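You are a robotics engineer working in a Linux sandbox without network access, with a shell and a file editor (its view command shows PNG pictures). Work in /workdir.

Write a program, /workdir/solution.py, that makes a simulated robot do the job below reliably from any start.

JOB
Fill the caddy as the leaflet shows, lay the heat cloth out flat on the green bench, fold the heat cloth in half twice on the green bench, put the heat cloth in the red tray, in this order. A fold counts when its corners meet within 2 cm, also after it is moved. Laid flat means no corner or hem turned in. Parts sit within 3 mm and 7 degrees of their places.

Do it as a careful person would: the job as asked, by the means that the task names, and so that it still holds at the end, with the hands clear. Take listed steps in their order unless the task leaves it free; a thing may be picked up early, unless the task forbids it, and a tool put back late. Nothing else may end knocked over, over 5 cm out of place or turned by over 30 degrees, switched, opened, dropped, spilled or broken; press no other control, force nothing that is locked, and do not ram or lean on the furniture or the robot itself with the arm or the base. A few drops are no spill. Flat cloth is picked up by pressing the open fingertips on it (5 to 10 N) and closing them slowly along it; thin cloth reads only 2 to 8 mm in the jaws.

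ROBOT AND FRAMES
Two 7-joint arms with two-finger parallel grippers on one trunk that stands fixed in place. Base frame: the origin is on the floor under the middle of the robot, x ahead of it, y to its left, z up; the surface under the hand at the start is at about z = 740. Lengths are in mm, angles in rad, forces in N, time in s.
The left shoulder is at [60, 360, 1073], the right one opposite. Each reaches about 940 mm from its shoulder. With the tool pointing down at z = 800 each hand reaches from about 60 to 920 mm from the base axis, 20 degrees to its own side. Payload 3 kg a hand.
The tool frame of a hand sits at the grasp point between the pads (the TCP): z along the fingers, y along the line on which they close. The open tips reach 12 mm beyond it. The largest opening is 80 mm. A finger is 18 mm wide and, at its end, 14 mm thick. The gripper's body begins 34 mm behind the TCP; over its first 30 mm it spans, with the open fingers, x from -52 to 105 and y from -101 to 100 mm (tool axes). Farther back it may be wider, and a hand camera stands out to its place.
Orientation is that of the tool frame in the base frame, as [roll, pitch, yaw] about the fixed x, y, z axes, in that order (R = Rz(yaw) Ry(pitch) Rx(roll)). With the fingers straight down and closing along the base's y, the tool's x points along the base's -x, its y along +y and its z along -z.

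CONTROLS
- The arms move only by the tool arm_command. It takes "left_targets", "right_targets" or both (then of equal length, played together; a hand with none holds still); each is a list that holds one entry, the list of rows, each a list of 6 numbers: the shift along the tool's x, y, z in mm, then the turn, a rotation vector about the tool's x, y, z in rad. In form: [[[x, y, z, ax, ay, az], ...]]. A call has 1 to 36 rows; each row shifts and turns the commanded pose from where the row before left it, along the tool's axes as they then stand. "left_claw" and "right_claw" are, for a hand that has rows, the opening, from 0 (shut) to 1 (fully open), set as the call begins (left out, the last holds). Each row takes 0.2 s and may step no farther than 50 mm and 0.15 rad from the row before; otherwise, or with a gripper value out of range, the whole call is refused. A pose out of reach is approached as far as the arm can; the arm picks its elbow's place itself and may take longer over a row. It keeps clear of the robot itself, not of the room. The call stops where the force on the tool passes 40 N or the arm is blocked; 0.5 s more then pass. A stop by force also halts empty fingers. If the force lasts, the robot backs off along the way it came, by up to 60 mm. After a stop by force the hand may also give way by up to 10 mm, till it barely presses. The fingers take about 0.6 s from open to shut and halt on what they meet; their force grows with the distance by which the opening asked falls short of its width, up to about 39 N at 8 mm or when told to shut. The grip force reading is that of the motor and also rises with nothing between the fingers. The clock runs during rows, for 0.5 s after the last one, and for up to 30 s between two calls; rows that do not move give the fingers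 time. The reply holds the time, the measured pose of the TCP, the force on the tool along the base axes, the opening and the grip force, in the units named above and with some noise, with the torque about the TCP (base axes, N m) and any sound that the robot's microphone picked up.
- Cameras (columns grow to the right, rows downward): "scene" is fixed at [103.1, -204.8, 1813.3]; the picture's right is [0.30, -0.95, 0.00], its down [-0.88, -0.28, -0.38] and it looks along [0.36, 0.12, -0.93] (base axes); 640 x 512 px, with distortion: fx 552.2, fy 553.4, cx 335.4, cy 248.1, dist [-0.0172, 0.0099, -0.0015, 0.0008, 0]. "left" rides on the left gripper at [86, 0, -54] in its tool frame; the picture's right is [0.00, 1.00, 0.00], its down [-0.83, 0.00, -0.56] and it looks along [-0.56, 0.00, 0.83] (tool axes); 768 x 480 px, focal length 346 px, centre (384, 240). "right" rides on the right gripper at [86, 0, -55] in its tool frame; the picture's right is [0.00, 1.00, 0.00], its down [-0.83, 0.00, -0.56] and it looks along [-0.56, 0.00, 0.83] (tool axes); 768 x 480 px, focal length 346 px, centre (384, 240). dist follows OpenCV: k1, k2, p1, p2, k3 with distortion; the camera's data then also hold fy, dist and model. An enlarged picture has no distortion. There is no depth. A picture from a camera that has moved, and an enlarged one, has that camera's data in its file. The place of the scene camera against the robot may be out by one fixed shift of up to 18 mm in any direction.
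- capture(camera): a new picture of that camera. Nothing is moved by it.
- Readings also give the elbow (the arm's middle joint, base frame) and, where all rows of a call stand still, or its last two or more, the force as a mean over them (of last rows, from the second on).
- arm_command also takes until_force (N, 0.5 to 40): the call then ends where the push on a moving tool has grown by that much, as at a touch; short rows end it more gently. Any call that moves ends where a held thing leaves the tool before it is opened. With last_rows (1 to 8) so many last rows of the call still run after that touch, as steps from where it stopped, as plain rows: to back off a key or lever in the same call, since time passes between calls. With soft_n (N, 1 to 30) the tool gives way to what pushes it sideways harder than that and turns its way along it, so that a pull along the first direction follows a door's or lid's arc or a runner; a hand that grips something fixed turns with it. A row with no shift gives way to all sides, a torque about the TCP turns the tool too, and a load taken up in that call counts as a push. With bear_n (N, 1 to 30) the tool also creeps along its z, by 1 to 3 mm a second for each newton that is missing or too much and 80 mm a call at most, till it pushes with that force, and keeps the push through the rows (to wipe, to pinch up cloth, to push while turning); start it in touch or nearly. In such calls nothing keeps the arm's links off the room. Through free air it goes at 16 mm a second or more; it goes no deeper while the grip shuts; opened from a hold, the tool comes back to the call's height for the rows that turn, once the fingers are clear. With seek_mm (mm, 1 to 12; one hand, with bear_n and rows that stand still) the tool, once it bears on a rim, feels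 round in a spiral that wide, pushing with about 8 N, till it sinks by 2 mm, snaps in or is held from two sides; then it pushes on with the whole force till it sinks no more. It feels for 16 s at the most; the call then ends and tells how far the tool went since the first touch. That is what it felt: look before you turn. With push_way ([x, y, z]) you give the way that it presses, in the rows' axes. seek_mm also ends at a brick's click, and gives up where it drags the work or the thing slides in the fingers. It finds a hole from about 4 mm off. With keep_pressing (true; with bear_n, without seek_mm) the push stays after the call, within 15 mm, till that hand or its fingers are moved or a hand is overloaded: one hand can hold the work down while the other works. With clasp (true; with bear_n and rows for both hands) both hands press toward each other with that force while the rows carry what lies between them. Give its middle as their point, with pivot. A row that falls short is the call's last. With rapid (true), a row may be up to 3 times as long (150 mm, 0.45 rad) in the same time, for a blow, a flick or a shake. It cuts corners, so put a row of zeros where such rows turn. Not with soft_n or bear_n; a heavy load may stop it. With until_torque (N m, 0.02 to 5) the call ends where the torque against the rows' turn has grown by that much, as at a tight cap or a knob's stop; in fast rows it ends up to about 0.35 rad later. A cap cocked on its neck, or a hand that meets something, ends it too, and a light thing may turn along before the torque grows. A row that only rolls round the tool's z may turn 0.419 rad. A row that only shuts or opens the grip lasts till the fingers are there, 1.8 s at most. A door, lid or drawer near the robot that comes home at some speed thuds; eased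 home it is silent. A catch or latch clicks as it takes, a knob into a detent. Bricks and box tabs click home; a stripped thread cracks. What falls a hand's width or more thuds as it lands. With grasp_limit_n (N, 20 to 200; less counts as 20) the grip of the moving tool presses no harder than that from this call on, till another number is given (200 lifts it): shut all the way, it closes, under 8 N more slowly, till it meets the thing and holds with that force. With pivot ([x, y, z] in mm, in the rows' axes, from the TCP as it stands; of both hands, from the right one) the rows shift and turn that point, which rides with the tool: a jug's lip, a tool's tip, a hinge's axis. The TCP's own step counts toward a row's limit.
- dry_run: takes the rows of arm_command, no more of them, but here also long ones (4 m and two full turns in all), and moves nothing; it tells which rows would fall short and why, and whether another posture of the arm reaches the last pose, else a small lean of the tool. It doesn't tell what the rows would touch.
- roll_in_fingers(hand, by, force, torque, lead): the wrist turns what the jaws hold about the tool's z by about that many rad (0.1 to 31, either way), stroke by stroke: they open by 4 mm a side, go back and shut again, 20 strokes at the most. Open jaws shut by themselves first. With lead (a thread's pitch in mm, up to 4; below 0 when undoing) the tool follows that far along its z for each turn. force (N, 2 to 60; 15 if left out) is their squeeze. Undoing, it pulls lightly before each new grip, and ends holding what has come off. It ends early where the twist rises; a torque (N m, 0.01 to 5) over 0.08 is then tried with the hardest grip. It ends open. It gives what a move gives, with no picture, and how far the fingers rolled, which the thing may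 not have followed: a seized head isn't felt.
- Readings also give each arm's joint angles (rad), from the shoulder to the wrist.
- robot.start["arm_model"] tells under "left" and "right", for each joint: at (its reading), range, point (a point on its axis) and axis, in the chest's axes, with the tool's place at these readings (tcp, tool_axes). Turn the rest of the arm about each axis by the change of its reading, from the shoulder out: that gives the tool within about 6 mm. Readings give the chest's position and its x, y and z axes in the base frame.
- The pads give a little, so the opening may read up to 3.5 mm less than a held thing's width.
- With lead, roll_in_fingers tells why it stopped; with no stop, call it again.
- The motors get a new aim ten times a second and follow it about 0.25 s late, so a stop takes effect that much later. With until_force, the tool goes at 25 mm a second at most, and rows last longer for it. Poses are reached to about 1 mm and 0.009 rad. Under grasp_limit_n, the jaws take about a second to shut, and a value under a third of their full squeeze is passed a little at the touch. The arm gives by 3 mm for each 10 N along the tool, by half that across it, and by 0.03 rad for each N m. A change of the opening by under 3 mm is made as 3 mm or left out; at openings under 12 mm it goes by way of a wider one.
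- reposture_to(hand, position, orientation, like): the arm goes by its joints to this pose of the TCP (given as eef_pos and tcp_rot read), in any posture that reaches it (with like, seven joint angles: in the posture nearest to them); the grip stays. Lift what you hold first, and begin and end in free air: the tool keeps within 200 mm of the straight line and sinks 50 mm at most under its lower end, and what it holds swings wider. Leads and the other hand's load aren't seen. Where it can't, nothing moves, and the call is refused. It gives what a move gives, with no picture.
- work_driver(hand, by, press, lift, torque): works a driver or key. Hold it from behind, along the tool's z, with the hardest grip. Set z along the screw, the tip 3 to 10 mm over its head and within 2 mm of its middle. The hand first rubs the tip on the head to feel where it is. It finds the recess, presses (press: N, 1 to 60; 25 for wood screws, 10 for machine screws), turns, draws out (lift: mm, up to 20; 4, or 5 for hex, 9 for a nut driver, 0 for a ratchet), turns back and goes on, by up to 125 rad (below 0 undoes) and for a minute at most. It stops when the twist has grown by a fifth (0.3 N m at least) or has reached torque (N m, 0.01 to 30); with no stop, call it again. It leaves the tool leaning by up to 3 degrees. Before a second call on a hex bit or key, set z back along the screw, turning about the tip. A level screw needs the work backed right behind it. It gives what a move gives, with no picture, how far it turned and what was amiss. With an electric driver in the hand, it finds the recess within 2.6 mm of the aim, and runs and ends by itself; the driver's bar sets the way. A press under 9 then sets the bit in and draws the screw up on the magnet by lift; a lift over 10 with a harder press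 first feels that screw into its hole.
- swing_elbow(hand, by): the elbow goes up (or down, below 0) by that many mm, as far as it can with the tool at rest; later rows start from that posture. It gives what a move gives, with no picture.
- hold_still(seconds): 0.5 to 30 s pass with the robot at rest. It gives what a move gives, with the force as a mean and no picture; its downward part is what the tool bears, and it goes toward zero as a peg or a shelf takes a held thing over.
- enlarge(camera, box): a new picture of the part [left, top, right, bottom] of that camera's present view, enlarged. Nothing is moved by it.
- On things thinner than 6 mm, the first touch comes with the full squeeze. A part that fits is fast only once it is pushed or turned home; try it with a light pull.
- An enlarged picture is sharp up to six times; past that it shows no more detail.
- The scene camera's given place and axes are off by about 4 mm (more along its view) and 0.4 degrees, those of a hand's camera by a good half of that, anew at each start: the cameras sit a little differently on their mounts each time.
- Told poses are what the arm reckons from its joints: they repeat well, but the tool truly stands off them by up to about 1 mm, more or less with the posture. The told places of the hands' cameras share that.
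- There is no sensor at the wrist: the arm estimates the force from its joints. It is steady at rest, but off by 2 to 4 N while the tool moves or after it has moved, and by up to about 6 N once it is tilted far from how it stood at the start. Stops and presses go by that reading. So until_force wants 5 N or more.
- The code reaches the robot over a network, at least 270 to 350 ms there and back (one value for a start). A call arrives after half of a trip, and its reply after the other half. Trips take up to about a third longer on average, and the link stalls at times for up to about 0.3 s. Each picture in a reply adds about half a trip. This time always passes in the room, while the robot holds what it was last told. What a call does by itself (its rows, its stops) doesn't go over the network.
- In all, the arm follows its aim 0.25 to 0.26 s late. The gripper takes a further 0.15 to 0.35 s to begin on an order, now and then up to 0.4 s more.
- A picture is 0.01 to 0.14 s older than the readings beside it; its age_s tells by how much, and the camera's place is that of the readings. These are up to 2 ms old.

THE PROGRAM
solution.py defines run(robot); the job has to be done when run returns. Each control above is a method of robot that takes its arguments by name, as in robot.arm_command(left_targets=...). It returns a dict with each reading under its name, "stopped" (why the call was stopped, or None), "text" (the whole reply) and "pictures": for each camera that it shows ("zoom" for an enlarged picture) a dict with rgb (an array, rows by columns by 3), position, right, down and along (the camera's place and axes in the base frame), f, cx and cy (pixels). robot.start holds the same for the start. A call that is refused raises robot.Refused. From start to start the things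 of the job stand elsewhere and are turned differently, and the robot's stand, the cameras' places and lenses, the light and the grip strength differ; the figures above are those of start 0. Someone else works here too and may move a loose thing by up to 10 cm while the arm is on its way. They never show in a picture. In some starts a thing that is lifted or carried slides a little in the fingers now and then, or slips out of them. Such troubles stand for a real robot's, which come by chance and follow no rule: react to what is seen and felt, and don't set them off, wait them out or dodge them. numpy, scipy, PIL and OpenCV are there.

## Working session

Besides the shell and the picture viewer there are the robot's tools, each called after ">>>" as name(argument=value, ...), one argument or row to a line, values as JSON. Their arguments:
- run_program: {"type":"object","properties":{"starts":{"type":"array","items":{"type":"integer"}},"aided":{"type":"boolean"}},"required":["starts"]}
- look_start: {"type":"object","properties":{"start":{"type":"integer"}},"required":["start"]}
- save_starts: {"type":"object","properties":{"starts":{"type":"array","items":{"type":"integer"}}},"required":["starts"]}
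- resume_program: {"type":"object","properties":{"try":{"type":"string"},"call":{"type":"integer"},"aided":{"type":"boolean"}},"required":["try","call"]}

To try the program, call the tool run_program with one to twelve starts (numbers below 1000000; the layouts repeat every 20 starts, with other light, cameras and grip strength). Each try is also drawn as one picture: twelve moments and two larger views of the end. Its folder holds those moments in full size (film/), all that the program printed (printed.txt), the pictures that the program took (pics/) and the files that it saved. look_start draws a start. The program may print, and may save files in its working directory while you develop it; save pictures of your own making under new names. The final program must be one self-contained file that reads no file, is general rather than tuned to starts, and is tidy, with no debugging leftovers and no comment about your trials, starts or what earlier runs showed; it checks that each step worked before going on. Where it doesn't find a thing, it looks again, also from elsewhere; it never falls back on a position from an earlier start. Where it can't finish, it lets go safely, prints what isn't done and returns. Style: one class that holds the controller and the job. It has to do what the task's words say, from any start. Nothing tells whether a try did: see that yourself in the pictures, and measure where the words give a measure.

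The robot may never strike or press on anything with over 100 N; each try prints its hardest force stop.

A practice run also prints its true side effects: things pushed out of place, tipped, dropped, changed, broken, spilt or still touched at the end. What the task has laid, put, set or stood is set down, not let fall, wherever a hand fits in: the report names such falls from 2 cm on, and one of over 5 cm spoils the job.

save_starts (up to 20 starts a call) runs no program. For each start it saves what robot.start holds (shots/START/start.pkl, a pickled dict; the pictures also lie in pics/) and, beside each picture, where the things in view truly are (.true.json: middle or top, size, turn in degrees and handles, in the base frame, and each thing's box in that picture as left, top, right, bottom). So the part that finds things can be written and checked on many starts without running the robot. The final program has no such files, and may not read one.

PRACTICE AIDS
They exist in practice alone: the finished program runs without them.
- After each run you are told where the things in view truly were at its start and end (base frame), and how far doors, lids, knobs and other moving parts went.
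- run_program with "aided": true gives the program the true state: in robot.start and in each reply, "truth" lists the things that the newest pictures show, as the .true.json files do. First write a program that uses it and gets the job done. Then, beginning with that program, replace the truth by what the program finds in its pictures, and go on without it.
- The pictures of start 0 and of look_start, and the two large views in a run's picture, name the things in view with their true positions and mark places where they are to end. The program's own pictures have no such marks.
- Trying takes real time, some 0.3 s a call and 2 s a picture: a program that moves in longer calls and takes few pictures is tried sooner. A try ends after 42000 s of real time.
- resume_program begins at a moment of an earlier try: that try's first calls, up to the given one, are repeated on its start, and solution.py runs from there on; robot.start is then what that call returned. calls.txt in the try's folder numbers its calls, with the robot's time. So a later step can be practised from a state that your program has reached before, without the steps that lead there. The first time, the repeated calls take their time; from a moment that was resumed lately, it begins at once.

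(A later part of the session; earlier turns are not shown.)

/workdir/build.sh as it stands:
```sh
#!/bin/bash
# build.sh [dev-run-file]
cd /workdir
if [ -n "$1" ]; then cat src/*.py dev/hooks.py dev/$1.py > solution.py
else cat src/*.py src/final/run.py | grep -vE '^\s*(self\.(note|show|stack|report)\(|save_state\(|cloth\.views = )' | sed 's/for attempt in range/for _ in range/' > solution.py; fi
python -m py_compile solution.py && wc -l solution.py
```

```bash
cd /workdir && cat src/40_control.py; cat dev/hooks.py; cat dev/lab_q.py; cat dev/mq.sh dev/LL.sh dev/S2.sh; cat src/final/run.py dev/run_all.py dev/run_lab2.py
```

```text
class Unfinished(Exception):
    """A step of the job could not be done."""


class Job:
    """The controller of both arms, and the job that it does with them."""

    def __init__(self, robot):
        self.robot = robot
        self.readings = robot.hold_still(seconds=0.5)
        self.cameras = {hand: self.camera_on(hand) for hand in SHOULDERS}
        self.parking = {'left': tool_pose((400, 330), 1080, -40), 'right': tool_pose((400, -350), 1080, 20)}
        self.bench = self.leaflet = self.tray = self.tray_home = self.caddy = self.covered = self.square = None
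        self.held = None   # the part that was last taken
        self.loose = []    # parts that stand on the bench
        self.seated = []   # parts that stand in the caddy
        self.failures = []  # poses of parts, and of the tool, at which a part could not be taken
        self.avoided = []  # places at which a pinch caught no cloth, or did no good

    # ------------------------------------------------------------ moving

    def pose(self, hand):
        """The tool's pose, with its yaw counted on through the turns that the wrist has made."""
        turn = Rotation.from_euler('xyz', self.readings[hand + '_tcp_rot']) * DOWN.inv()
        pose = np.r_[self.readings[hand + '_eef_pos'], turn.as_euler('ZYX', degrees=True)]
        twist = np.degrees(self.readings[hand + '_joint angles'][6]) * (1 if hand == 'left' else -1)
        rough = bearing(wrist_offset(hand, pose)) + twist
        pose[3] = rough + wrap(pose[3] - rough)
        return pose

    def poses(self):
        return {hand: self.pose(hand) for hand in SHOULDERS}

    def width(self, hand):
        return self.readings[hand + '_gripper_width']

    def force(self, hand):
        return np.array(self.readings[hand + '_wrist_force'])

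    def steps(self, paths, step):
        """The hands' common way through their paths, as poses by row and hand. All end together."""
        ways = [np.vstack([self.pose(hand), path]) for hand, path in paths.items()]
        corners = np.stack([np.pad(way, ((max(map(len, ways)) - len(way), 0), (0, 0)), 'edge') for way in ways], 1)
        poses = [corners[0]]
        for start, end in zip(corners, corners[1:]):
            turn = (orientation(start).inv() * orientation(start + (end - start) / 100)).magnitude() * 100
            count = max(norm(end[:, :3] - start[:, :3]).max() / step, turn.max() / 0.14, 0.5)
            poses.extend(np.linspace(start, end, int(np.ceil(count)) + 1)[1:])
        return np.array(poses)

    def move(self, paths, step=48.0, opening=None, rest=0, **options):
        """Lead each hand through its pose or list of poses. False if stopped or left short."""
        poses = self.steps(paths, step)
        poses = np.concatenate([poses] + [poses[-1:]] * rest)
        for first in range(0, len(poses) - 1, 36):
            command = dict(options)
            for index, hand in enumerate(paths):
                command[hand + '_targets'] = [rows_between(poses[first:first + 37, index])]
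                if opening is not None:
                    command[hand + '_claw'] = (opening[hand] if isinstance(opening, dict) else opening) / 80
            self.readings = self.robot.arm_command(**command)
            goals = poses[first:first + 37][-1]
            missed = max(norm(self.pose(hand)[:3] - goal[:3]) for hand, goal in zip(paths, goals))
            if self.readings['stopped'] or missed > 12:
                return False
        return True

    def grip(self, hands, opening, rows=1, **options):
        """Set the opening of hands that stand still, or with None keep it."""
        for hand in hands:
            options[hand + '_targets'] = [[[0.0] * 6] * rows]
            if opening is not None:
                options[hand + '_claw'] = opening / 80
        self.readings = self.robot.arm_command(**options)

    def can_follow(self, paths):
        """Whether the arms can go along these paths from where they are."""
        poses = self.steps(paths, 48.0)
        poses = poses[np.unique(np.linspace(0, len(poses) - 1, 37).astype(int))]
        rows = {hand + '_targets': [rows_between(poses[:, index])] for index, hand in enumerate(paths)}
        try:
            return 'every row is in reach' in self.robot.dry_run(**rows)['text']
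        except self.robot.Refused:
            return False

    def way(self, hand, start, goal, height):
        """Poses that lead up to a height at least, across within reach, and down to a goal."""
        def slow_climb(pose, top):  # among the things on the bench the rows are short
            return [raised(pose, level) for level in np.arange(pose[2] + 22, min(top - 10, 930), 22)]

        ends = raised([start, goal], 0)
        ends[:, 2] = np.maximum([start[2], goal[2]], height)
        count = 2 + int(max(norm(ends[1, :3] - ends[0, :3]) / 44, np.abs(ends[1, 3:] - ends[0, 3:]).sum() / 7.8))
        level = within_reach(hand, np.linspace(*ends, count))
        if self.leaflet is not None and height < LEAFLET_TOP + 40:
            if clearance(level, 60, leaflet_points(self.leaflet)).min() < 15:
                return self.way(hand, start, goal, height + 30)
        return np.vstack(slow_climb(start, ends[0, 2]) + [level] + slow_climb(goal, ends[1, 2])[::-1] + [goal])

    def travel(self, hand, goal, height, opening=None):
        """Go to a pose over the top of things, and come to rest there."""
        return self.move({hand: self.way(hand, self.pose(hand), goal, height)}, opening=opening, rest=1)

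    def reach(self, hand, goal, height, opening=None):
        """Travel with an empty hand. Where the arm jams, give it its usual posture, then the other arm too."""
        for jammed in ([], [hand], [OTHER[hand], hand]):
            for arm in jammed:
                self.reset_posture(arm)
            if self.travel(hand, goal, height, opening):
                return
        raise Unfinished(f'the {hand} hand cannot get to {np.round(goal[:3])}')

    def reset_posture(self, hand):
        self.move({hand: within_reach(hand, raised([self.pose(hand)], max(self.pose(hand)[2], 1090)))})
        home = tool_pose(SHOULDERS[hand] + (400, 0, 0), 1120)
        with suppress(self.robot.Refused):
            self.readings = self.robot.reposture_to(
                hand=hand, position=home[:3].tolist(), orientation=orientation(home).as_euler('xyz').tolist(),
                like=[0.1, 0.0, 0.1, 2.2, 0.0, 1.0, 0.2])

    # ------------------------------------------------------------ looking

    def tool(self, hand):
        return self.pose(hand)[:3], orientation(self.pose(hand))

    def camera_on(self, hand):
        """How a hand's camera sits on its tool."""
        view = make_view(self.robot.capture(camera=hand)['pictures'][hand], self.tool(hand), self.width(hand))
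        tcp, turn = self.tool(hand)
        return Record(offset=turn.inv().apply(view.position - tcp), axes=turn.inv().as_matrix() @ view.axes,
                      focal=view.focal, centre=view.centre, size=np.array(view.rgb.shape[1::-1]),
                      error=np.zeros(6), cast=None)

    def look(self, hand, target=None, half=0.0):
        """A view of a hand's camera: all of it, or enlarged to a half width around a target."""
        camera, (tcp, turn) = self.cameras[hand], self.tool(hand)
        if target is None:
            picture = self.robot.capture(camera=hand)['pictures'][hand]
        else:
            local = (turn.inv().apply(target - tcp) - camera.offset) @ camera.axes
            size = np.minimum(camera.size * half * camera.focal / local[2] / camera.size[1], camera.size / 2)
            middle = np.clip(camera.centre + camera.focal * local[:2] / local[2], size, camera.size - size)
            frame = np.r_[middle - size, middle + size].round().astype(int).tolist()
            picture = self.robot.enlarge(camera=hand, box=frame)['pictures']['zoom']
        view = make_view(picture, (tcp, turn), self.width(hand))
        view.cast = camera.cast
        mount(view, camera.error)
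        return view

    def look_from(self, place, height, pitch=34.0, yaw=0.0, target=None, half=0.0, hand='left'):
        """A view with a hand's camera at a place; a pitch of 34 makes it look straight down."""
        self.park(OTHER[hand])
        pose = pose_with(self.cameras[hand].offset, at(place, height), tool_pose(place, 0, yaw, pitch))
        self.reach(hand, within_reach(hand, pose[None])[0], min(pose[2], 1060), opening=80)
        return self.look(hand, target, half)

    def park(self, hand):
        """Take a hand out of the way; first straight away from the other one, if that is near."""
        pose, away = self.pose(hand), self.pose(hand)[:3] - self.pose(OTHER[hand])[:3]
        if norm(pose[:3] - self.parking[hand][:3]) > 20:
            if norm(away) < 230:
                aside = pose + np.r_[unit(away[:2]) * 100, 0, 0.4 * (OUTWARD[hand] - pose[3]), 0, 0]
                self.travel(hand, raised(aside, max(pose[2], 930)), 930)
            self.reach(hand, self.parking[hand], 1000, opening=80)
            if self.readings[hand + '_elbow'][2] < 1320:
                self.note('swing', hand, self.readings[hand + '_elbow'])
                with suppress(self.robot.Refused):
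                    self.readings = self.robot.swing_elbow(hand=hand, by=1400 - self.readings[hand + '_elbow'][2])
                self.note('swung', self.readings[hand + '_elbow'])

    def things(self, but=None):
        """Points on each thing that rises high above the bench."""
        return ([caddy_points(self.caddy), leaflet_points(self.leaflet)]
                + [part_points(part.name, part.pose) for part in self.loose if part is not but]
                + [part_points(part.name, self.hole_pose(part.hole), HOLE_FLOOR) for part in self.seated])

    def obstacles(self, but=None):
        return np.vstack(self.things(but) + [tray_points(self.tray)])


# ---- dev hooks (not in the final file)
import os, pickle, time, traceback
np.set_printoptions(precision=2, suppress=True, linewidth=200)
def _note(self, *a):
    with open('log.txt', 'a') as f: f.write(f"[{self.readings['t']:.0f}] " + ' '.join(str(np.round(x, 2) if isinstance(x, (float, np.floating)) else x) for x in a).replace('array', '').replace('np.float64', '') + '\n')
Job.note = _note
def _trace(name, show=lambda s, r, a: ''):
    f = getattr(Job, name)
    def g(self, *a, **k):
        r = f(self, *a, **k); t = show(self, r, a)
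        if t is not None: self.note(name, t)
        return r
    setattr(Job, name, g)
def _odd(s, r, a):
    extra = [l for l in s.readings['text'].split('\n') if not l.startswith(('t:', 'left_', 'right_', 'stops so far', 'chest', 'left joints', 'right joints'))]
    if r is False and 'as much as was asked' not in str(extra): return (extra, [(h, s.pose(h).round(), np.atleast_2d(a[0][h])[-1].round()) for h in a[0]])
_trace('move', _odd)
_trace('can_follow', lambda s, r, a: None if r else 'no')
_trace('reset_posture')
_look = Job.look
def _keep(self, hand, *a, **k):
    v = _look(self, hand, *a, **k); self.nv = getattr(self, 'nv', 0) + 1
    os.makedirs('views', exist_ok=True)
    pickle.dump(dict(png=cv2.imencode('.png', v.rgb.astype(np.uint8))[1], hand=hand, told=v.told, focal=v.focal, centre=v.centre, cast=v.cast, err=self.cameras[hand].error,
                     pose=self.pose(hand), poses={h: self.pose(h) for h in SHOULDERS}, width=self.width(hand), t=self.readings['t'], truth=getattr(self.robot, 'last_truth', None),
                     known={k: getattr(self, k, None) for k in ('caddy', 'leaflet', 'bench', 'tray')}), open(f'views/{self.nv:03d}.pkl', 'wb'))
    return v
Job.look = _keep
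class Spy:
    def __init__(s, robot): s.r = robot; s.last_truth = None; s.Refused = robot.Refused; s.start = robot.start
    def __getattr__(s, n):
        f = getattr(s.r, n)
        def g(**k):
            r = f(**k)
            if n in ('capture', 'enlarge') and r.get('truth') is not None: s.last_truth = r['truth']
            return r
        return g
def ortho(cloth):
    pts = at(cloth.cells, BENCH + np.where(cloth.mask, cv2.GaussianBlur(cloth.heights, (0, 0), 2), 1.5))
    v = cloth.views[-1]; im = sample(v, v.rgb, pts); free = sample(v, v.free, pts) > 0.99
    for v in cloth.views[:-1]:
        im[~free] = sample(v, v.rgb, pts)[~free]; free |= sample(v, v.free, pts) > 0.99
    im = im * 170 / np.percentile(im[cloth.mask].max(-1), 80)
    return np.ascontiguousarray(np.clip(im, 0, 255).astype(np.uint8)[::-1, ::-1])
def _show(self, cloth, plan, tag=''):
    os.makedirs('steps', exist_ok=True); self.ns = getattr(self, 'ns', 0) + 1
    im = ortho(cloth); n = im.shape[0]
    px = lambda p: tuple(int(round(n - 1 - a)) for a in ((np.asarray(p)[:2] - cloth.cells[0, 0]) / 1.25)[::-1])
    truth = [t for t in (getattr(self.robot, 'last_truth', None) or []) if 'own_corners' in t]
    pickle.dump(dict(cloth={k: v for k, v in vars(cloth).items() if k not in ('views', 'cells')}, origin=cloth.cells[0, 0], shape=cloth.cells.shape, im=cv2.imencode('.jpg', im, [1, 95])[1], truth=truth and truth[0],
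                     plan=plan, view=self.nv, t=self.readings['t'], known={k: getattr(self, k, None) for k in ('caddy', 'leaflet', 'bench', 'tray', 'square')}), open(f'steps/{self.ns:02d}.pkl', 'wb'))
    for t in truth:
        for i, c in enumerate(t['own_corners']): cv2.circle(im, px(c), 3, (0, 255, 255), -1); cv2.putText(im, str(i), px(np.array(c[:2]) + (4, -4)), 0, 0.6, (0, 255, 255), 2)
    for hand, p in (plan.pinches.items() if plan else []):
        d = across(heading(p.along)) * p.opening / 2
        cv2.line(im, px(p.place - d), px(p.place + d), (255, 0, 255) if hand == 'left' else (255, 255, 0), 2)
    if hasattr(plan, 'track'):
        cv2.arrowedLine(im, px(plan.track[0]), px(plan.track[-1]), (255, 0, 255) if plan.hand == 'left' else (255, 255, 0), 2)
        for h, p in plan.pinches.items(): cv2.circle(im, px(p.place), 6, (255, 0, 255) if h == 'left' else (255, 255, 0), 1)
    cv2.putText(im, f"{self.ns} t{self.readings['t']:.0f} {cloth.share:.2f} {tag}", (4, 20), 0, 0.7, (255, 255, 255), 2)
    cv2.imwrite(f'steps/{self.ns:02d}.png', im[..., ::-1])
    self.note('STEP', self.ns, truth and np.round(truth[0]['own_corners']).tolist(), plan and {h: (p.round(), round(plan.pinches[h].opening)) for h, p in plan.poses.items()})
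Job.show = _show
def save_state(job): pickle.dump({k: v for k, v in vars(job).items() if k not in ('robot', 'readings')}, open('state.pkl', 'wb'))
def restore(robot, src):
    job = Job(Spy(robot)); n = os.getcwd().split('start')[-1]
    vars(job).update(pickle.load(open(f'/workdir/runs/{src}_start{n}/state.pkl', 'rb'))); job.nv = job.ns = 0; job.parking['right'][1] = max(job.tray[1] - 60, -480)
    return job
def guarded(job, f):
    try: f(job)
    except Unfinished as e: job.note('UNFINISHED', e)
    except Exception: job.note(traceback.format_exc()); print('CRASH')
    job.note('end')
def corners_now(job):
    job.robot.capture(camera='left')
    t = [t for t in job.robot.last_truth if 'own_corners' in t]
< truncated lines 259-333 >
... job.stack(q.paths,18)
def full(job,q,back=30):
    go(job,station(q,-back,265),25,5); job.stack(q.paths,3)
    go(job,station(q,-back,31),20); go(job,[station(q,15-back,16),station(q,290,16)],18); job.stack(q.paths,18)
def relift(job,q): go(job,[station(q,230,130),station(q,130,265)],18)
def zig(job,q,amp=30,drop=14,back=30,step=12):
    go(job,station(q,-back,265),25,5); job.stack(q.paths,3)
    go(job,[station(q,-back+amp*(-1)**i,r) for i,r in enumerate(np.arange(225,60,-drop))],step)
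    go(job,station(q,-back,31),15); tips(job,'lowest'); go(job,[station(q,15-back,16),station(q,290,16)],18); job.stack(q.paths,18)

def st(job,q,tag,tw=1,rev=False,a=0,hang=False):
    X=_c4(job); I,B,A=job.inner,job.lower,{0,1,2,3}; order=[list(s)[0] for s in ((A-I)&B,I&B,I-B,A-I-B)][::-1 if rev else 1]
    X=X[order]; d=max(norm(a-b) for a,b in combinations(X,2)); z=X[:,2]-741; tip=X[:,0]-job.pose('right')[0]; X=X-X[1]; tw=q.twist*(-1 if rev else 1)
    if hang: X[:,0]=X[:,2]
    job.note(tag,(-X[:,:2]@heading(a+tw)).round().astype(int),(-X[:,:2]@heading(a-tw)).round().astype(int),(tip if hang else z).astype(int),round(d),job.width('right'))
def turned_to(q,ahead,rise,yaw):
    return pose_with(FINGERTIP,np.r_[q.front+ahead,(q.path[2][:3]+orientation(q.path[2]).apply(FINGERTIP))[1],BENCH+rise],np.r_[0,0,0,yaw,q.path[2][4:]])
def draw(job,q,back=60,yaw=90,yaw2=None,last=270,rev=False,step=18):
    go(job,turned_to(q,-back,265,yaw),25,5); st(job,q,'hang',rev=rev,hang=True)
    go(job,turned_to(q,-back,31,yaw),20); go(job,[turned_to(q,15-back,16,yaw),turned_to(q,last,16,yaw2 or yaw)],step); st(job,q,'  drawn',rev=rev)
def up(job,q,yaw=90): go(job,[turned_to(q,220,130,yaw),turned_to(q,120,265,yaw)],18)
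def peek(job,q,yaws=(90,135,180),rise=430):
    go(job,turned_to(q,150,rise,90),20,4); c=job.pose('right')[:3]-(0,0,120); ims=[]
    P=pose_with(job.cameras['left'].offset,np.r_[c[0]-60,c[1]+230,815],tool_pose((0,0),0,-75,-88)); job.travel('left',P,1000,80)
    for yaw in yaws:
        go(job,turned_to(q,150,rise,yaw),20,8); ims.append(job.look('left',job.pose('right')[:3]-(0,0,120),150).rgb[:,144:624])
    job.travel('left',job.parking['left'],1000); go(job,turned_to(q,150,rise,90),20)
    cv2.imwrite('peek.png',np.hstack(ims)[...,::-1])
def tilt(q,ahead,rise,about_y=0,about_x=0,yaw=90):
    P=turned_to(q,ahead,rise,yaw); tip=P[:3]+orientation(P).apply(FINGERTIP)
    R=Rotation.from_euler('yx',[about_y,about_x],degrees=True)*orientation(P); e=(R*DOWN.inv()).as_euler('ZYX',degrees=True); e[0]=yaw+wrap(e[0]-yaw)
    return pose_with(FINGERTIP,tip,np.r_[0,0,0,e])
def loosen(job):
    h=['right']; job.grip(h,12,rows=2); job.grip(h,None,rows=4); job.grip(h,4.4,rows=4); job.grip(h,None,rows=5)
def go(job,P,step,rest=0): return job.lead({'right':np.atleast_2d(P)},step,rest)
def sy(q,ahead,rise,dy):
    P=station(q,ahead,rise); P[1]+=dy; return P
def comb(job,q,length=190,amp=(30,30,30,20,10),last=290):
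    s=np.sign(q.twist); R=np.arange(225,60,-14); Y=np.interp(R,(70,200),(0,-s*length)); A=np.interp(np.arange(len(R)),np.arange(len(amp)),amp)
    for off in range(0,400,10):
        P=np.array([sy(q,-30,265,Y[0]+off)]+[sy(q,-30+a*(-1)**i,r,y+off) for i,(r,y,a) in enumerate(zip(R,Y,A))]+[sy(q,-30,31,off)])
        if strain('right',P).max()<0: break
    job.note('off',off,q.twist,P[0].round())
    go(job,P[0],25,5); job.stack(q.paths,3)
    go(job,P[1:5],12); tips(job,'tips in'); go(job,P[5:],12); go(job,station(q,-30,31),12,2); tips(job,'lowest'); job.stack(q.paths,3)
    go(job,[station(q,-15,16),station(q,last,16)],18); job.stack(q.paths,18)
def trail(job,q,length=150,way=1,low=198,over=45,last=290):
    s=np.sign(q.twist); S=[(60*way,265,1),(60*way,228,1),(25*way,low+4,1),(-over*way,low,1),(-10*way,low-22,0.9),(0,140,0.6),(0,70,0),(0,31,0)]
    for off in range(0,400,10):
        P=np.array([sy(q,-30+a,r,off-s*length*y) for a,r,y in S])
        if strain('right',P).max()<0: break
    job.note('off',off,q.twist,P[0].round())
    go(job,P[0],25,5); job.stack(q.paths,3)
    go(job,P[1:4],10,1); tips(job,'over'); go(job,P[4],10); tips(job,'in'); go(job,P[5:],14); go(job,station(q,-30,31),12,2); job.stack(q.paths,3)
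    go(job,[station(q,-15,16),station(q,last,16)],18); job.stack(q.paths,18)
def oblique(job,q,length=160,last=290):
    s=np.sign(q.twist); S=[(30,265),(30,228),(10,204),(-30,194),(10,175),(-20,160),(20,145),(-20,130),(20,115),(-20,100),(15,80),(0,31)]
    for off in range(0,400,10):
        P=np.array([sy(q,-30+a,r,off-s*length) for a,r in S])
        if strain('right',P).max()<0: break
    job.note('off',off,q.twist,P[0].round())
    go(job,P[0],25,5); job.stack(q.paths,3)
    go(job,P[1:5],10); tips(job,'in'); go(job,P[5:],14,2); job.stack(q.paths,3)
    go(job,[sy(q,-15,16,off-s*length),sy(q,20,16,off-s*length),sy(q,140,16,off),sy(q,last,16,off)],16); job.stack(q.paths,18)
#!/bin/bash
cd /workdir; cat dev/lab_q.py - > dev/run_lab2.py; cp dev/run_lab2.py /tmp/lab_$(ls runs | tail -1).py; ./build.sh run_lab2
#!/bin/bash
cd /workdir; for d in $(ls runs | tail -${1:-1}); do echo "== $d"; grep -v "\] cloth \|\] end\|\] half" runs/$d/log.txt | sed 's/^\[[0-9]*\] //' | cut -c1-${2:-200}; done
#!/bin/bash
# S2.sh RUN : one compact line per start
for d in /workdir/runs/$1_start*; do python - $d <<'P'
import sys,re
L=open(sys.argv[1]+'/log.txt').read().split('\n'); o=[]
for l in L:
    m=re.match(r'\[(\d+)\] (\S+) ?(.*)',l)
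    if not m: continue
    t,k,r=m.groups()
    if k=='CADDY': o.append(f'C{t}')
    elif k=='ATTEMPT': o.append(f'|{t}:')
    elif k=='kinds': o.append('h'+''.join(x[0] for x in re.findall(r"'(corner|hem)'",r)))
    elif k=='rubbed': o.append('r')
    elif k=='cloth' and ')' in r:
        s=float(re.findall(r'([\d.]+)\)\)$',r)[0]) if re.findall(r'([\d.]+)\)\)$',r) else 0
        if 0.6<s<0.9 or (s<=0.6 and not(0.49<s<0.56 or 0.24<s<0.29)): o.append(f'{s:.1f}'[1:])
    elif k=='FOLDED': o.append(('H' if r.startswith('330') else 'Q')+('+' if 'True' in r else '-')+(re.findall(r'(\d+)\]\)$',r) or ['?'])[0])
    elif k=='move' and 'passed its limit' in r: o.append('!'+re.search(r'at (\d+) N',r)[1]+'N')
    elif k=='move' and 'ELBOW' not in r: o.append('!slip' if 'left the tool' in r else '!stop')
    elif k=='ALL': o.append(f'DONE{t}')
    elif k=='UNFINISHED': o.append('UNF '+r)
    elif k=='Traceback': o.append('CRASH')
print(sys.argv[1].split('start')[-1],' '.join(o))
P
done

    def work(self):
        """Do the steps of the job in their order. If one fails, say what is left undone."""
        steps = {'fill the caddy': self.fill_caddy, 'lay out, fold and put away the cloth': self.tidy_cloth}
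        try:
            for name, step in list(steps.items()):
                step()
                del steps[name]
        except (Unfinished, self.robot.Refused) as trouble:
            print(f'Not done: {"; ".join(steps)} ({trouble}).')
        finally:
            try:
                self.clear_hands()
            except (Unfinished, self.robot.Refused) as trouble:
                print(f'Not done: clear the hands ({trouble}).')


def run(robot):
    Job(robot).work()
LIMIT = 1500
_see = Job.see_cloth
def _limited(self, place):
    if self.readings['t'] > LIMIT + getattr(self, 'grace', 0): raise Unfinished('dev time limit')
    return _see(self, place)
Job.see_cloth = _limited
_fs = Job.fold_and_stow
def _graced(self, cloth):
    self.grace = 500; r = _fs(self, cloth); self.grace = 0; return r
Job.fold_and_stow = _graced
def body(job):
    try:
        job.fill_caddy(); save_state(job); job.note('CADDY DONE')
        job.tidy_cloth(); job.note('ALL DONE')
    finally: job.clear_hands()
def run(robot): guarded(Job(Spy(robot)), body)
SRC='133'
def sload(f):
    d=pickle.load(open(f,'rb')); c=Record(**d['cloth']); n=d['shape']
    c.cells=d['origin']+np.stack(np.meshgrid(np.arange(n[0]),np.arange(n[1]),indexing='ij'),-1)*1.25
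    return c
TWIST=0
def begin(job):
    import re
    n=os.getcwd().split('start')[-1]; d=f'/workdir/runs/{SRC}_start{n}'; L=open(d+'/log.txt').read()
    m=re.search(r'halve to \[\s*(\S+)\s+(\S+)\s+([-\d.]+)\s*\] (\{.*\})',L); crease=float(m[3]); job.inner=eval(m[4])
    k=int(re.search(r'FOLDED 330.*\n\[\d+\] STEP (\d+)',L)[1]); cloth=sload(f'{d}/steps/{k:02d}.pkl')
    job.parking['right'][1]=-350; job.held=None
    middle,inward=side_toward(cloth,crease); tracks=drawing_tracks(job.bench[:,0].min(),job.tray_home,job.room_at)
    plan=job.approach(plan for lean in (22,11,33,0) for plan in quartering_plans(middle,inward,tracks,lean,job.obstacles())[:60] if not TWIST or plan.twist*TWIST>0)
    hand,=plan.poses; job.mark('lower',plan.poses[hand][3]-plan.paths[hand][2][3],plan)
    for nearer, force in ((0, 7), (4, 9), (7, 7)):
        poses = {hand: plan.poses[hand] - np.r_[inward * nearer, 0, 0, 0, 0]}
        if job.pinch(poses, {hand: 10}, force) and 2.8 < job.width(hand) < 6.5: break
        job.undo_pinch(poses, 42)
    plan.hand=hand; plan.path=plan.paths[hand]; plan.front=job.bench[:,0].min()
    return plan
def tips(job,tag,n=1,wait=0):
    for i in range(n):
        X=_c4(job); I,B,A=job.inner,job.lower,{0,1,2,3}; order=[list(s)[0] for s in ((A-I)&B,I&B,I-B,A-I-B)]
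        job.note(tag,X[order,0].astype(int),(X[order,2]-741).astype(int),job.pose('right')[0].round())
        if wait: job.robot.hold_still(seconds=wait)
def go(job,P,step,rest=0): return job.move({'right':np.atleast_2d(P)},step=step,rest=rest)
def run(robot):
    job=restore(robot,SRC); guarded(job,lambda job: exp(job,begin(job)))
def station(q,ahead,rise):
    H=q.path[2].copy(); H[0]+=q.front+ahead-(H[:3]+orientation(H).apply(FINGERTIP))[0]; H[2]+=rise-265; return H
def partial(job,q,depth,back=30,last=290):
    r=213-depth
    go(job,station(q,-back,265),25,5); job.stack(q.paths,3)
    go(job,station(q,-back,r),15,1)
    R=np.hypot(back,r); a0=np.arctan2(r,-back)
    go(job,[station(q,R*np.cos(a),R*np.sin(a)) for a in np.linspace(a0,np.arcsin(16/R),7)[1:]],18); tips(job,'down')
    go(job,station(q,last,16),18); job.stack(q.paths,18)
def full(job,q,back=30):
    go(job,station(q,-back,265),25,5); job.stack(q.paths,3)
    go(job,station(q,-back,31),20); go(job,[station(q,15-back,16),station(q,290,16)],18); job.stack(q.paths,18)
def relift(job,q): go(job,[station(q,230,130),station(q,130,265)],18)
def zig(job,q,amp=30,drop=14,back=30,step=12):
    go(job,station(q,-back,265),25,5); job.stack(q.paths,3)
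    go(job,[station(q,-back+amp*(-1)**i,r) for i,r in enumerate(np.arange(225,60,-drop))],step)
    go(job,station(q,-back,31),15); tips(job,'lowest'); go(job,[station(q,15-back,16),station(q,290,16)],18); job.stack(q.paths,18)

def st(job,q,tag,tw=1,rev=False,a=0,hang=False):
    X=_c4(job); I,B,A=job.inner,job.lower,{0,1,2,3}; order=[list(s)[0] for s in ((A-I)&B,I&B,I-B,A-I-B)][::-1 if rev else 1]
    X=X[order]; d=max(norm(a-b) for a,b in combinations(X,2)); z=X[:,2]-741; tip=X[:,0]-job.pose('right')[0]; X=X-X[1]; tw=q.twist*(-1 if rev else 1)
    if hang: X[:,0]=X[:,2]
    job.note(tag,(-X[:,:2]@heading(a+tw)).round().astype(int),(-X[:,:2]@heading(a-tw)).round().astype(int),(tip if hang else z).astype(int),round(d),job.width('right'))
def turned_to(q,ahead,rise,yaw):
    return pose_with(FINGERTIP,np.r_[q.front+ahead,(q.path[2][:3]+orientation(q.path[2]).apply(FINGERTIP))[1],BENCH+rise],np.r_[0,0,0,yaw,q.path[2][4:]])
def draw(job,q,back=60,yaw=90,yaw2=None,last=270,rev=False,step=18):
    go(job,turned_to(q,-back,265,yaw),25,5); st(job,q,'hang',rev=rev,hang=True)
    go(job,turned_to(q,-back,31,yaw),20); go(job,[turned_to(q,15-back,16,yaw),turned_to(q,last,16,yaw2 or yaw)],step); st(job,q,'  drawn',rev=rev)
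def up(job,q,yaw=90): go(job,[turned_to(q,220,130,yaw),turned_to(q,120,265,yaw)],18)
def peek(job,q,yaws=(90,135,180),rise=430):
    go(job,turned_to(q,150,rise,90),20,4); c=job.pose('right')[:3]-(0,0,120); ims=[]
    P=pose_with(job.cameras['left'].offset,np.r_[c[0]-60,c[1]+230,815],tool_pose((0,0),0,-75,-88)); job.travel('left',P,1000,80)
    for yaw in yaws:
        go(job,turned_to(q,150,rise,yaw),20,8); ims.append(job.look('left',job.pose('right')[:3]-(0,0,120),150).rgb[:,144:624])
    job.travel('left',job.parking['left'],1000); go(job,turned_to(q,150,rise,90),20)
    cv2.imwrite('peek.png',np.hstack(ims)[...,::-1])
def tilt(q,ahead,rise,about_y=0,about_x=0,yaw=90):
    P=turned_to(q,ahead,rise,yaw); tip=P[:3]+orientation(P).apply(FINGERTIP)
    R=Rotation.from_euler('yx',[about_y,about_x],degrees=True)*orientation(P); e=(R*DOWN.inv()).as_euler('ZYX',degrees=True); e[0]=yaw+wrap(e[0]-yaw)
    return pose_with(FINGERTIP,tip,np.r_[0,0,0,e])
def loosen(job):
    h=['right']; job.grip(h,12,rows=2); job.grip(h,None,rows=4); job.grip(h,4.4,rows=4); job.grip(h,None,rows=5)
def go(job,P,step,rest=0): return job.lead({'right':np.atleast_2d(P)},step,rest)
def sy(q,ahead,rise,dy):
    P=station(q,ahead,rise); P[1]+=dy; return P
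def comb(job,q,length=190,amp=(30,30,30,20,10),last=290):
    s=np.sign(q.twist); R=np.arange(225,60,-14); Y=np.interp(R,(70,200),(0,-s*length)); A=np.interp(np.arange(len(R)),np.arange(len(amp)),amp)
    for off in range(0,400,10):
        P=np.array([sy(q,-30,265,Y[0]+off)]+[sy(q,-30+a*(-1)**i,r,y+off) for i,(r,y,a) in enumerate(zip(R,Y,A))]+[sy(q,-30,31,off)])
        if strain('right',P).max()<0: break
    job.note('off',off,q.twist,P[0].round())
    go(job,P[0],25,5); job.stack(q.paths,3)
    go(job,P[1:5],12); tips(job,'tips in'); go(job,P[5:],12); go(job,station(q,-30,31),12,2); tips(job,'lowest'); job.stack(q.paths,3)
    go(job,[station(q,-15,16),station(q,last,16)],18); job.stack(q.paths,18)
def trail(job,q,length=150,way=1,low=198,over=45,last=290):
    s=np.sign(q.twist); S=[(60*way,265,1),(60*way,228,1),(25*way,low+4,1),(-over*way,low,1),(-10*way,low-22,0.9),(0,140,0.6),(0,70,0),(0,31,0)]
    for off in range(0,400,10):
        P=np.array([sy(q,-30+a,r,off-s*length*y) for a,r,y in S])
        if strain('right',P).max()<0: break
    job.note('off',off,q.twist,P[0].round())
    go(job,P[0],25,5); job.stack(q.paths,3)
    go(job,P[1:4],10,1); tips(job,'over'); go(job,P[4],10); tips(job,'in'); go(job,P[5:],14); go(job,station(q,-30,31),12,2); job.stack(q.paths,3)
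    go(job,[station(q,-15,16),station(q,last,16)],18); job.stack(q.paths,18)
def oblique(job,q,length=160,last=290):
    s=np.sign(q.twist); S=[(30,265),(30,228),(10,204),(-30,194),(10,175),(-20,160),(20,145),(-20,130),(20,115),(-20,100),(15,80),(0,31)]
    for off in range(0,400,10):
        P=np.array([sy(q,-30+a,r,off-s*length) for a,r in S])
        if strain('right',P).max()<0: break
    job.note('off',off,q.twist,P[0].round())
    go(job,P[0],25,5); job.stack(q.paths,3)
    go(job,P[1:5],10); tips(job,'in'); go(job,P[5:],14,2); job.stack(q.paths,3)
    go(job,[sy(q,-15,16,off-s*length),sy(q,20,16,off-s*length),sy(q,140,16,off),sy(q,last,16,off)],16); job.stack(q.paths,18)
TWIST=1
def exp(job,q):
    loosen(job); go(job,q.path[:2],15); oblique(job,q); relift(job,q); oblique(job,q)
```

```bash
cd /workdir && sed -n '/^def corners_now/,$p' dev/hooks.py; cat dev/ed.py; cat dev/smoke.py; cat dev/G.py; ls runs | tail -30 | tr '\n' ' '; df -h /workdir | tail -1
```

```text
def corners_now(job):
    job.robot.capture(camera='left')
    t = [t for t in job.robot.last_truth if 'own_corners' in t]
    return np.array(t[0]['own_corners']) if t else None
_trace('grip', lambda s, r, a: (s.readings['stopped'], [(h, s.pose(h)[:3], s.force(h), s.width(h)) for h in a[0]]) if s.readings['stopped'] else None)
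def _truth(self):
    t = [t for t in (self.robot.capture(camera='scene').get('truth') or []) if 'own_corners' in t] if self.robot.start.get('truth') else []
    if not t: return None
    c = np.array(t[0]['own_corners']); d = sorted(round(float(norm(a - b))) for a, b in combinations(c, 2))
    if d[-1] < 120 or d[1] < 60: return (c - c[0] * (1, 1, 0) - (0, 0, 741)).astype(int).tolist() if d[-1] < 120 else '', d[-1:] if d[-1] < 120 else d[:2]
    return c.astype(int).tolist(), d
Job.truth = _truth
def _c4(self):
    t = [t for t in (self.robot.capture(camera='scene').get('truth') or []) if 'own_corners' in t] if self.robot.start.get('truth') else []
    return np.array(t[0]['own_corners']) if t else None
def _mark(self, name, direction, plan=None):
    X = _c4(self); self.qplan = plan
    if X is not None: setattr(self, name, set(np.argsort(X[:, :2] @ heading(direction))[2:].tolist())); return getattr(self, name)
Job.mark = _mark
def _stack(self, paths, n):
    plan = getattr(self, 'qplan', None)
    if plan is None or n not in (3, 18, 26, 31): return
    X = _c4(self)
    if X is None: return
    I, B, A = self.inner, self.lower, {0, 1, 2, 3}
    try: order = [list(s)[0] for s in ((A - I) & B, I & B, I - B, A - I - B)]
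    except IndexError: order = [0, 1, 2, 3]
    h, = paths; X = X[order]; d = max(norm(a - b) for a, b in combinations(X, 2)); z = X[:, 2] - 741; tip = X[:, 0] - self.pose(h)[0]; X = X - X[1]
    a, tw = plan.place[2] * (n > 18), plan.twist
    if n == 3: X[:, 0] = X[:, 2]
    self.note('stack', {3: 'hang', 18: 'drawn', 26: 'arc', 31: 'bent'}[n], (-X[:, :2] @ heading(a + tw)).round().astype(int), (-X[:, :2] @ heading(a - tw)).round().astype(int), z.astype(int), round(d), self.width(h), tip.round() if n == 3 else '')
Job.stack = _stack
def _elbow(s, r, a):
    low = [(h, np.round(s.readings[h + '_elbow']), s.pose(h).round()) for h in a[0] if s.readings.get(h + '_elbow', [0, 0, 1e4])[2] < 1150]
    if low and s.readings['t'] > getattr(s, 'te', 0): s.te = s.readings['t'] + 30; return 'ELBOW', low
_trace('move', _elbow)
def _report(self, cloth, length, crease):
    corners, tips, _ = find_corners(cloth); sides = np.sort(side_lengths(corners)); loose = (corners - cloth.centre) @ heading(crease) < -55
    self.note('FOLDED', length, is_folded(cloth, length, crease, 5*(length>200)), sides.round(), norm(tips - corners)[loose].round(), self.truth()); self.show(cloth, None, f'{sides.round()}')
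Job.report = _report
def edit(p, *pairs):
    p='/workdir/'+(p if '/' in p else 'src/'+p); s=open(p).read()
    for a,b in pairs:
        assert s.count(a)==1,(p,a,s.count(a)); s=s.replace(a,b)
    open(p,'w').write(s)
def between(p, a, b, new):
    p='/workdir/'+(p if '/' in p else 'src/'+p); s=open(p).read(); i=s.index(a); j=s.index(b,i+1) if b else len(s)
    open(p,'w').write(s[:i]+new+s[j:])
import os,subprocess; subprocess.run(['/workdir/build.sh','run_all']); os.makedirs('/tmp/smoke',exist_ok=True); os.chdir('/tmp/smoke'); open('log.txt','w')
exec(open('/workdir/dev/steps.py').read()); exec(open('/workdir/solution.py').read())
PARKED={'left': tool_pose((400, 330), 1080, -40), 'right': tool_pose((400, -350), 1080, 20)}
class Fake:
    Refused=KeyError; start={}
    def __init__(s): s.p={h:PARKED[h].copy() for h in PARKED}; s.w={h:80 for h in PARKED}; s.t=0
    def read(s):
        r=dict(t=s.t,stopped=None,text='')
        for h,p in s.p.items():
            r.update({h+'_eef_pos':p[:3].copy(),h+'_tcp_rot':orientation(p).as_euler('xyz'),h+'_gripper_width':s.w[h],h+'_finger_force':20,h+'_elbow':[0,0,1400],h+'_wrist_force':[0,0,0],h+'_wrist_torque':[0,0,0],
                      h+'_joint angles':[0]*6+[np.radians(p[3]-bearing(wrist_offset(h,p)))*(1 if h=='left' else -1)]})
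        return r
    def arm_command(s,**k):
        for h in s.p:
            rows=k.get(h+'_targets',[[]])[0]; assert len(rows)<=36
            for r in rows:
                r=np.array(r); assert norm(r[:3])<=50 and norm(r[3:])<=0.15,r
                R=orientation(s.p[h]); e=(R*Rotation.from_rotvec(r[3:])*DOWN.inv()).as_euler('ZYX',degrees=True); e[0]=s.p[h][3]+wrap(e[0]-s.p[h][3]); s.p[h]=np.r_[s.p[h][:3]+R.apply(r[:3]),e]
            if h+'_claw' in k: s.w[h]=max(k[h+'_claw']*80,6)
            s.t+=0.2*len(rows)
        return s.read()
    def dry_run(s,**k): return dict(text='every row is in reach')
def fake_job(run):
    job=Job.__new__(Job); job.robot=Fake(); job.readings=job.robot.read(); job.parking=PARKED; job.nv=0; job.avoided=[]; job.look=lambda *a: None; vars(job).update(pickle.load(open(f'/workdir/runs/{run}/state.pkl','rb'))); return job
def rect(pose,a,b):
    cells=grid(np.array(pose[:2])-260,np.array(pose[:2])+260,1.25); mask=gap(box(pose,(-a/2,-b/2),(a/2,b/2)),cells)<0
    return Record(cells=cells,mask=mask,heights=np.float32(mask*1.5),outline=outline_of(mask,cells),centre=np.array(pose[:2]),share=a*b/330**2)
Job.show=lambda s,c,p,t='': s.note(t,p and {h:q.round() for h,q in p.poses.items()})
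def _cloth_w(s, **k):
    r=_ac(s, **k)
    for h in s.p:
        if s.w[h]==6: s.w[h]=4.8
    return s.read()
_ac=Fake.arm_command; Fake.arm_command=_cloth_w
if __name__=='__main__':
  for run in sys.argv[1:]:
    job=fake_job(run); t=time.time(); job.loose=[]; job.tray=np.array(job.tray if job.tray_home is None else job.tray_home); job.tray_home=job.tray.copy(); job.truth=lambda: None
    _st=Job.slide_tray; asides=[]
    def slide(a):
        asides.append(round(a)); job.see_tray=lambda: setattr(job,'tray',job.tray_home-(0,a,0)); _st(job,a)
    job.slide_tray=slide; job.make_room()
    c=rect(job.square,330,330); c.outline=c.outline+0.03*(c.outline-c.centre)[:,::-1]*(1,0)
    job.see_cloth=lambda p: c
    h=job.halve(c); q=job.quarter(rect(h,165,330),h[2])
    ok=q and job.stow(rect(np.r_[q.place[:2],q.place[2]+45],165,165),q.place[2],q.twist); job.slide_tray(0)
    print(run[4:],job.tray.round(),'sq',job.square,'half',h.round(),'q',q and (q.place.round(),int(q.twist),*[(a[0],int(p[4]),q.paths[a][2][:2].round(),round(q.cost)) for a,p in q.poses.items()]),q and (ok-job.tray).round(),asides,round(time.time()-t,1))
    if os.environ.get('Q'): continue
    job.make_room(); job.note=lambda *a: None; t=time.time()
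    c=rect(job.square,330,305); c.share=.93; res=[]
    job.show=lambda c,p,t='': res.append((t,p and len(p.poses),p and round(p.cost)))
    for f in find_flaws(c): job.rub(c,stroking(f),f.way); f.lack=10; job.rub(c,pressing(f),f.way)
    job.relay(rect(job.square,330,330),find_holds(rect(job.square,330,330)),True)
    c=rect(job.square+(0,0,45),165,165); job.unfold(job.square,20); print('   ',res,round(time.time()-t,1))
# G.py W C run:start:a-b ... -> cropped montage of steps
import sys; exec(open('/workdir/dev/steps.py').read())
W,C=int(sys.argv[1]),int(sys.argv[2]); ims=[]
for a in sys.argv[3:]:
    r,s,n=a.split(':'); d=sorted(glob.glob(f'/workdir/runs/{r}_start{s}'))[-1]
    ns=[k for p in n.split(',') for k in (range(int(p.split('-')[0]),int(p.split('-')[1])+1) if '-' in p else [int(p)])]
    for k in ns:
        f=f'{d}/steps/{k:02d}.png'
        if not os.path.exists(f): ims.append(np.zeros((W,W,3))); continue
        im=cv2.imread(f)[...,::-1]; c=sload(f[:-3]+'pkl'); m=(c.outline.min(0)+c.outline.max(0))/2; x,y=c.px(m); h=int(os.environ.get('H',170))
        top=im[:26,:].copy(); im=np.pad(im,((200,200),(200,200),(0,0)))[y+200-h:y+200+h,x+200-h:x+200+h].copy()
        msk=(top.min(-1)>245)[:,:2*h]; im[:26][:,:msk.shape[1]][msk]=255
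        cv2.putText(im,s,(4,2*h-6),0,0.7,(255,255,0),2); ims.append(im)
sheet(ims,C,W)
132_start221 132_start222 132_start223 132_start224 132_start226 132_start227 132_start230 132_start231 132_start232 132_start233 132_start234 132_start235 133_start240 133_start242 133_start243 133_start244 133_start247 133_start250 133_start252 133_start254 133_start256 133_start257 133_start258 133_start259 134_start250 135_start247 136_start247 137_start243 138_start247 139_start243 /dev/vda        252G   13G   70G  15% /
```

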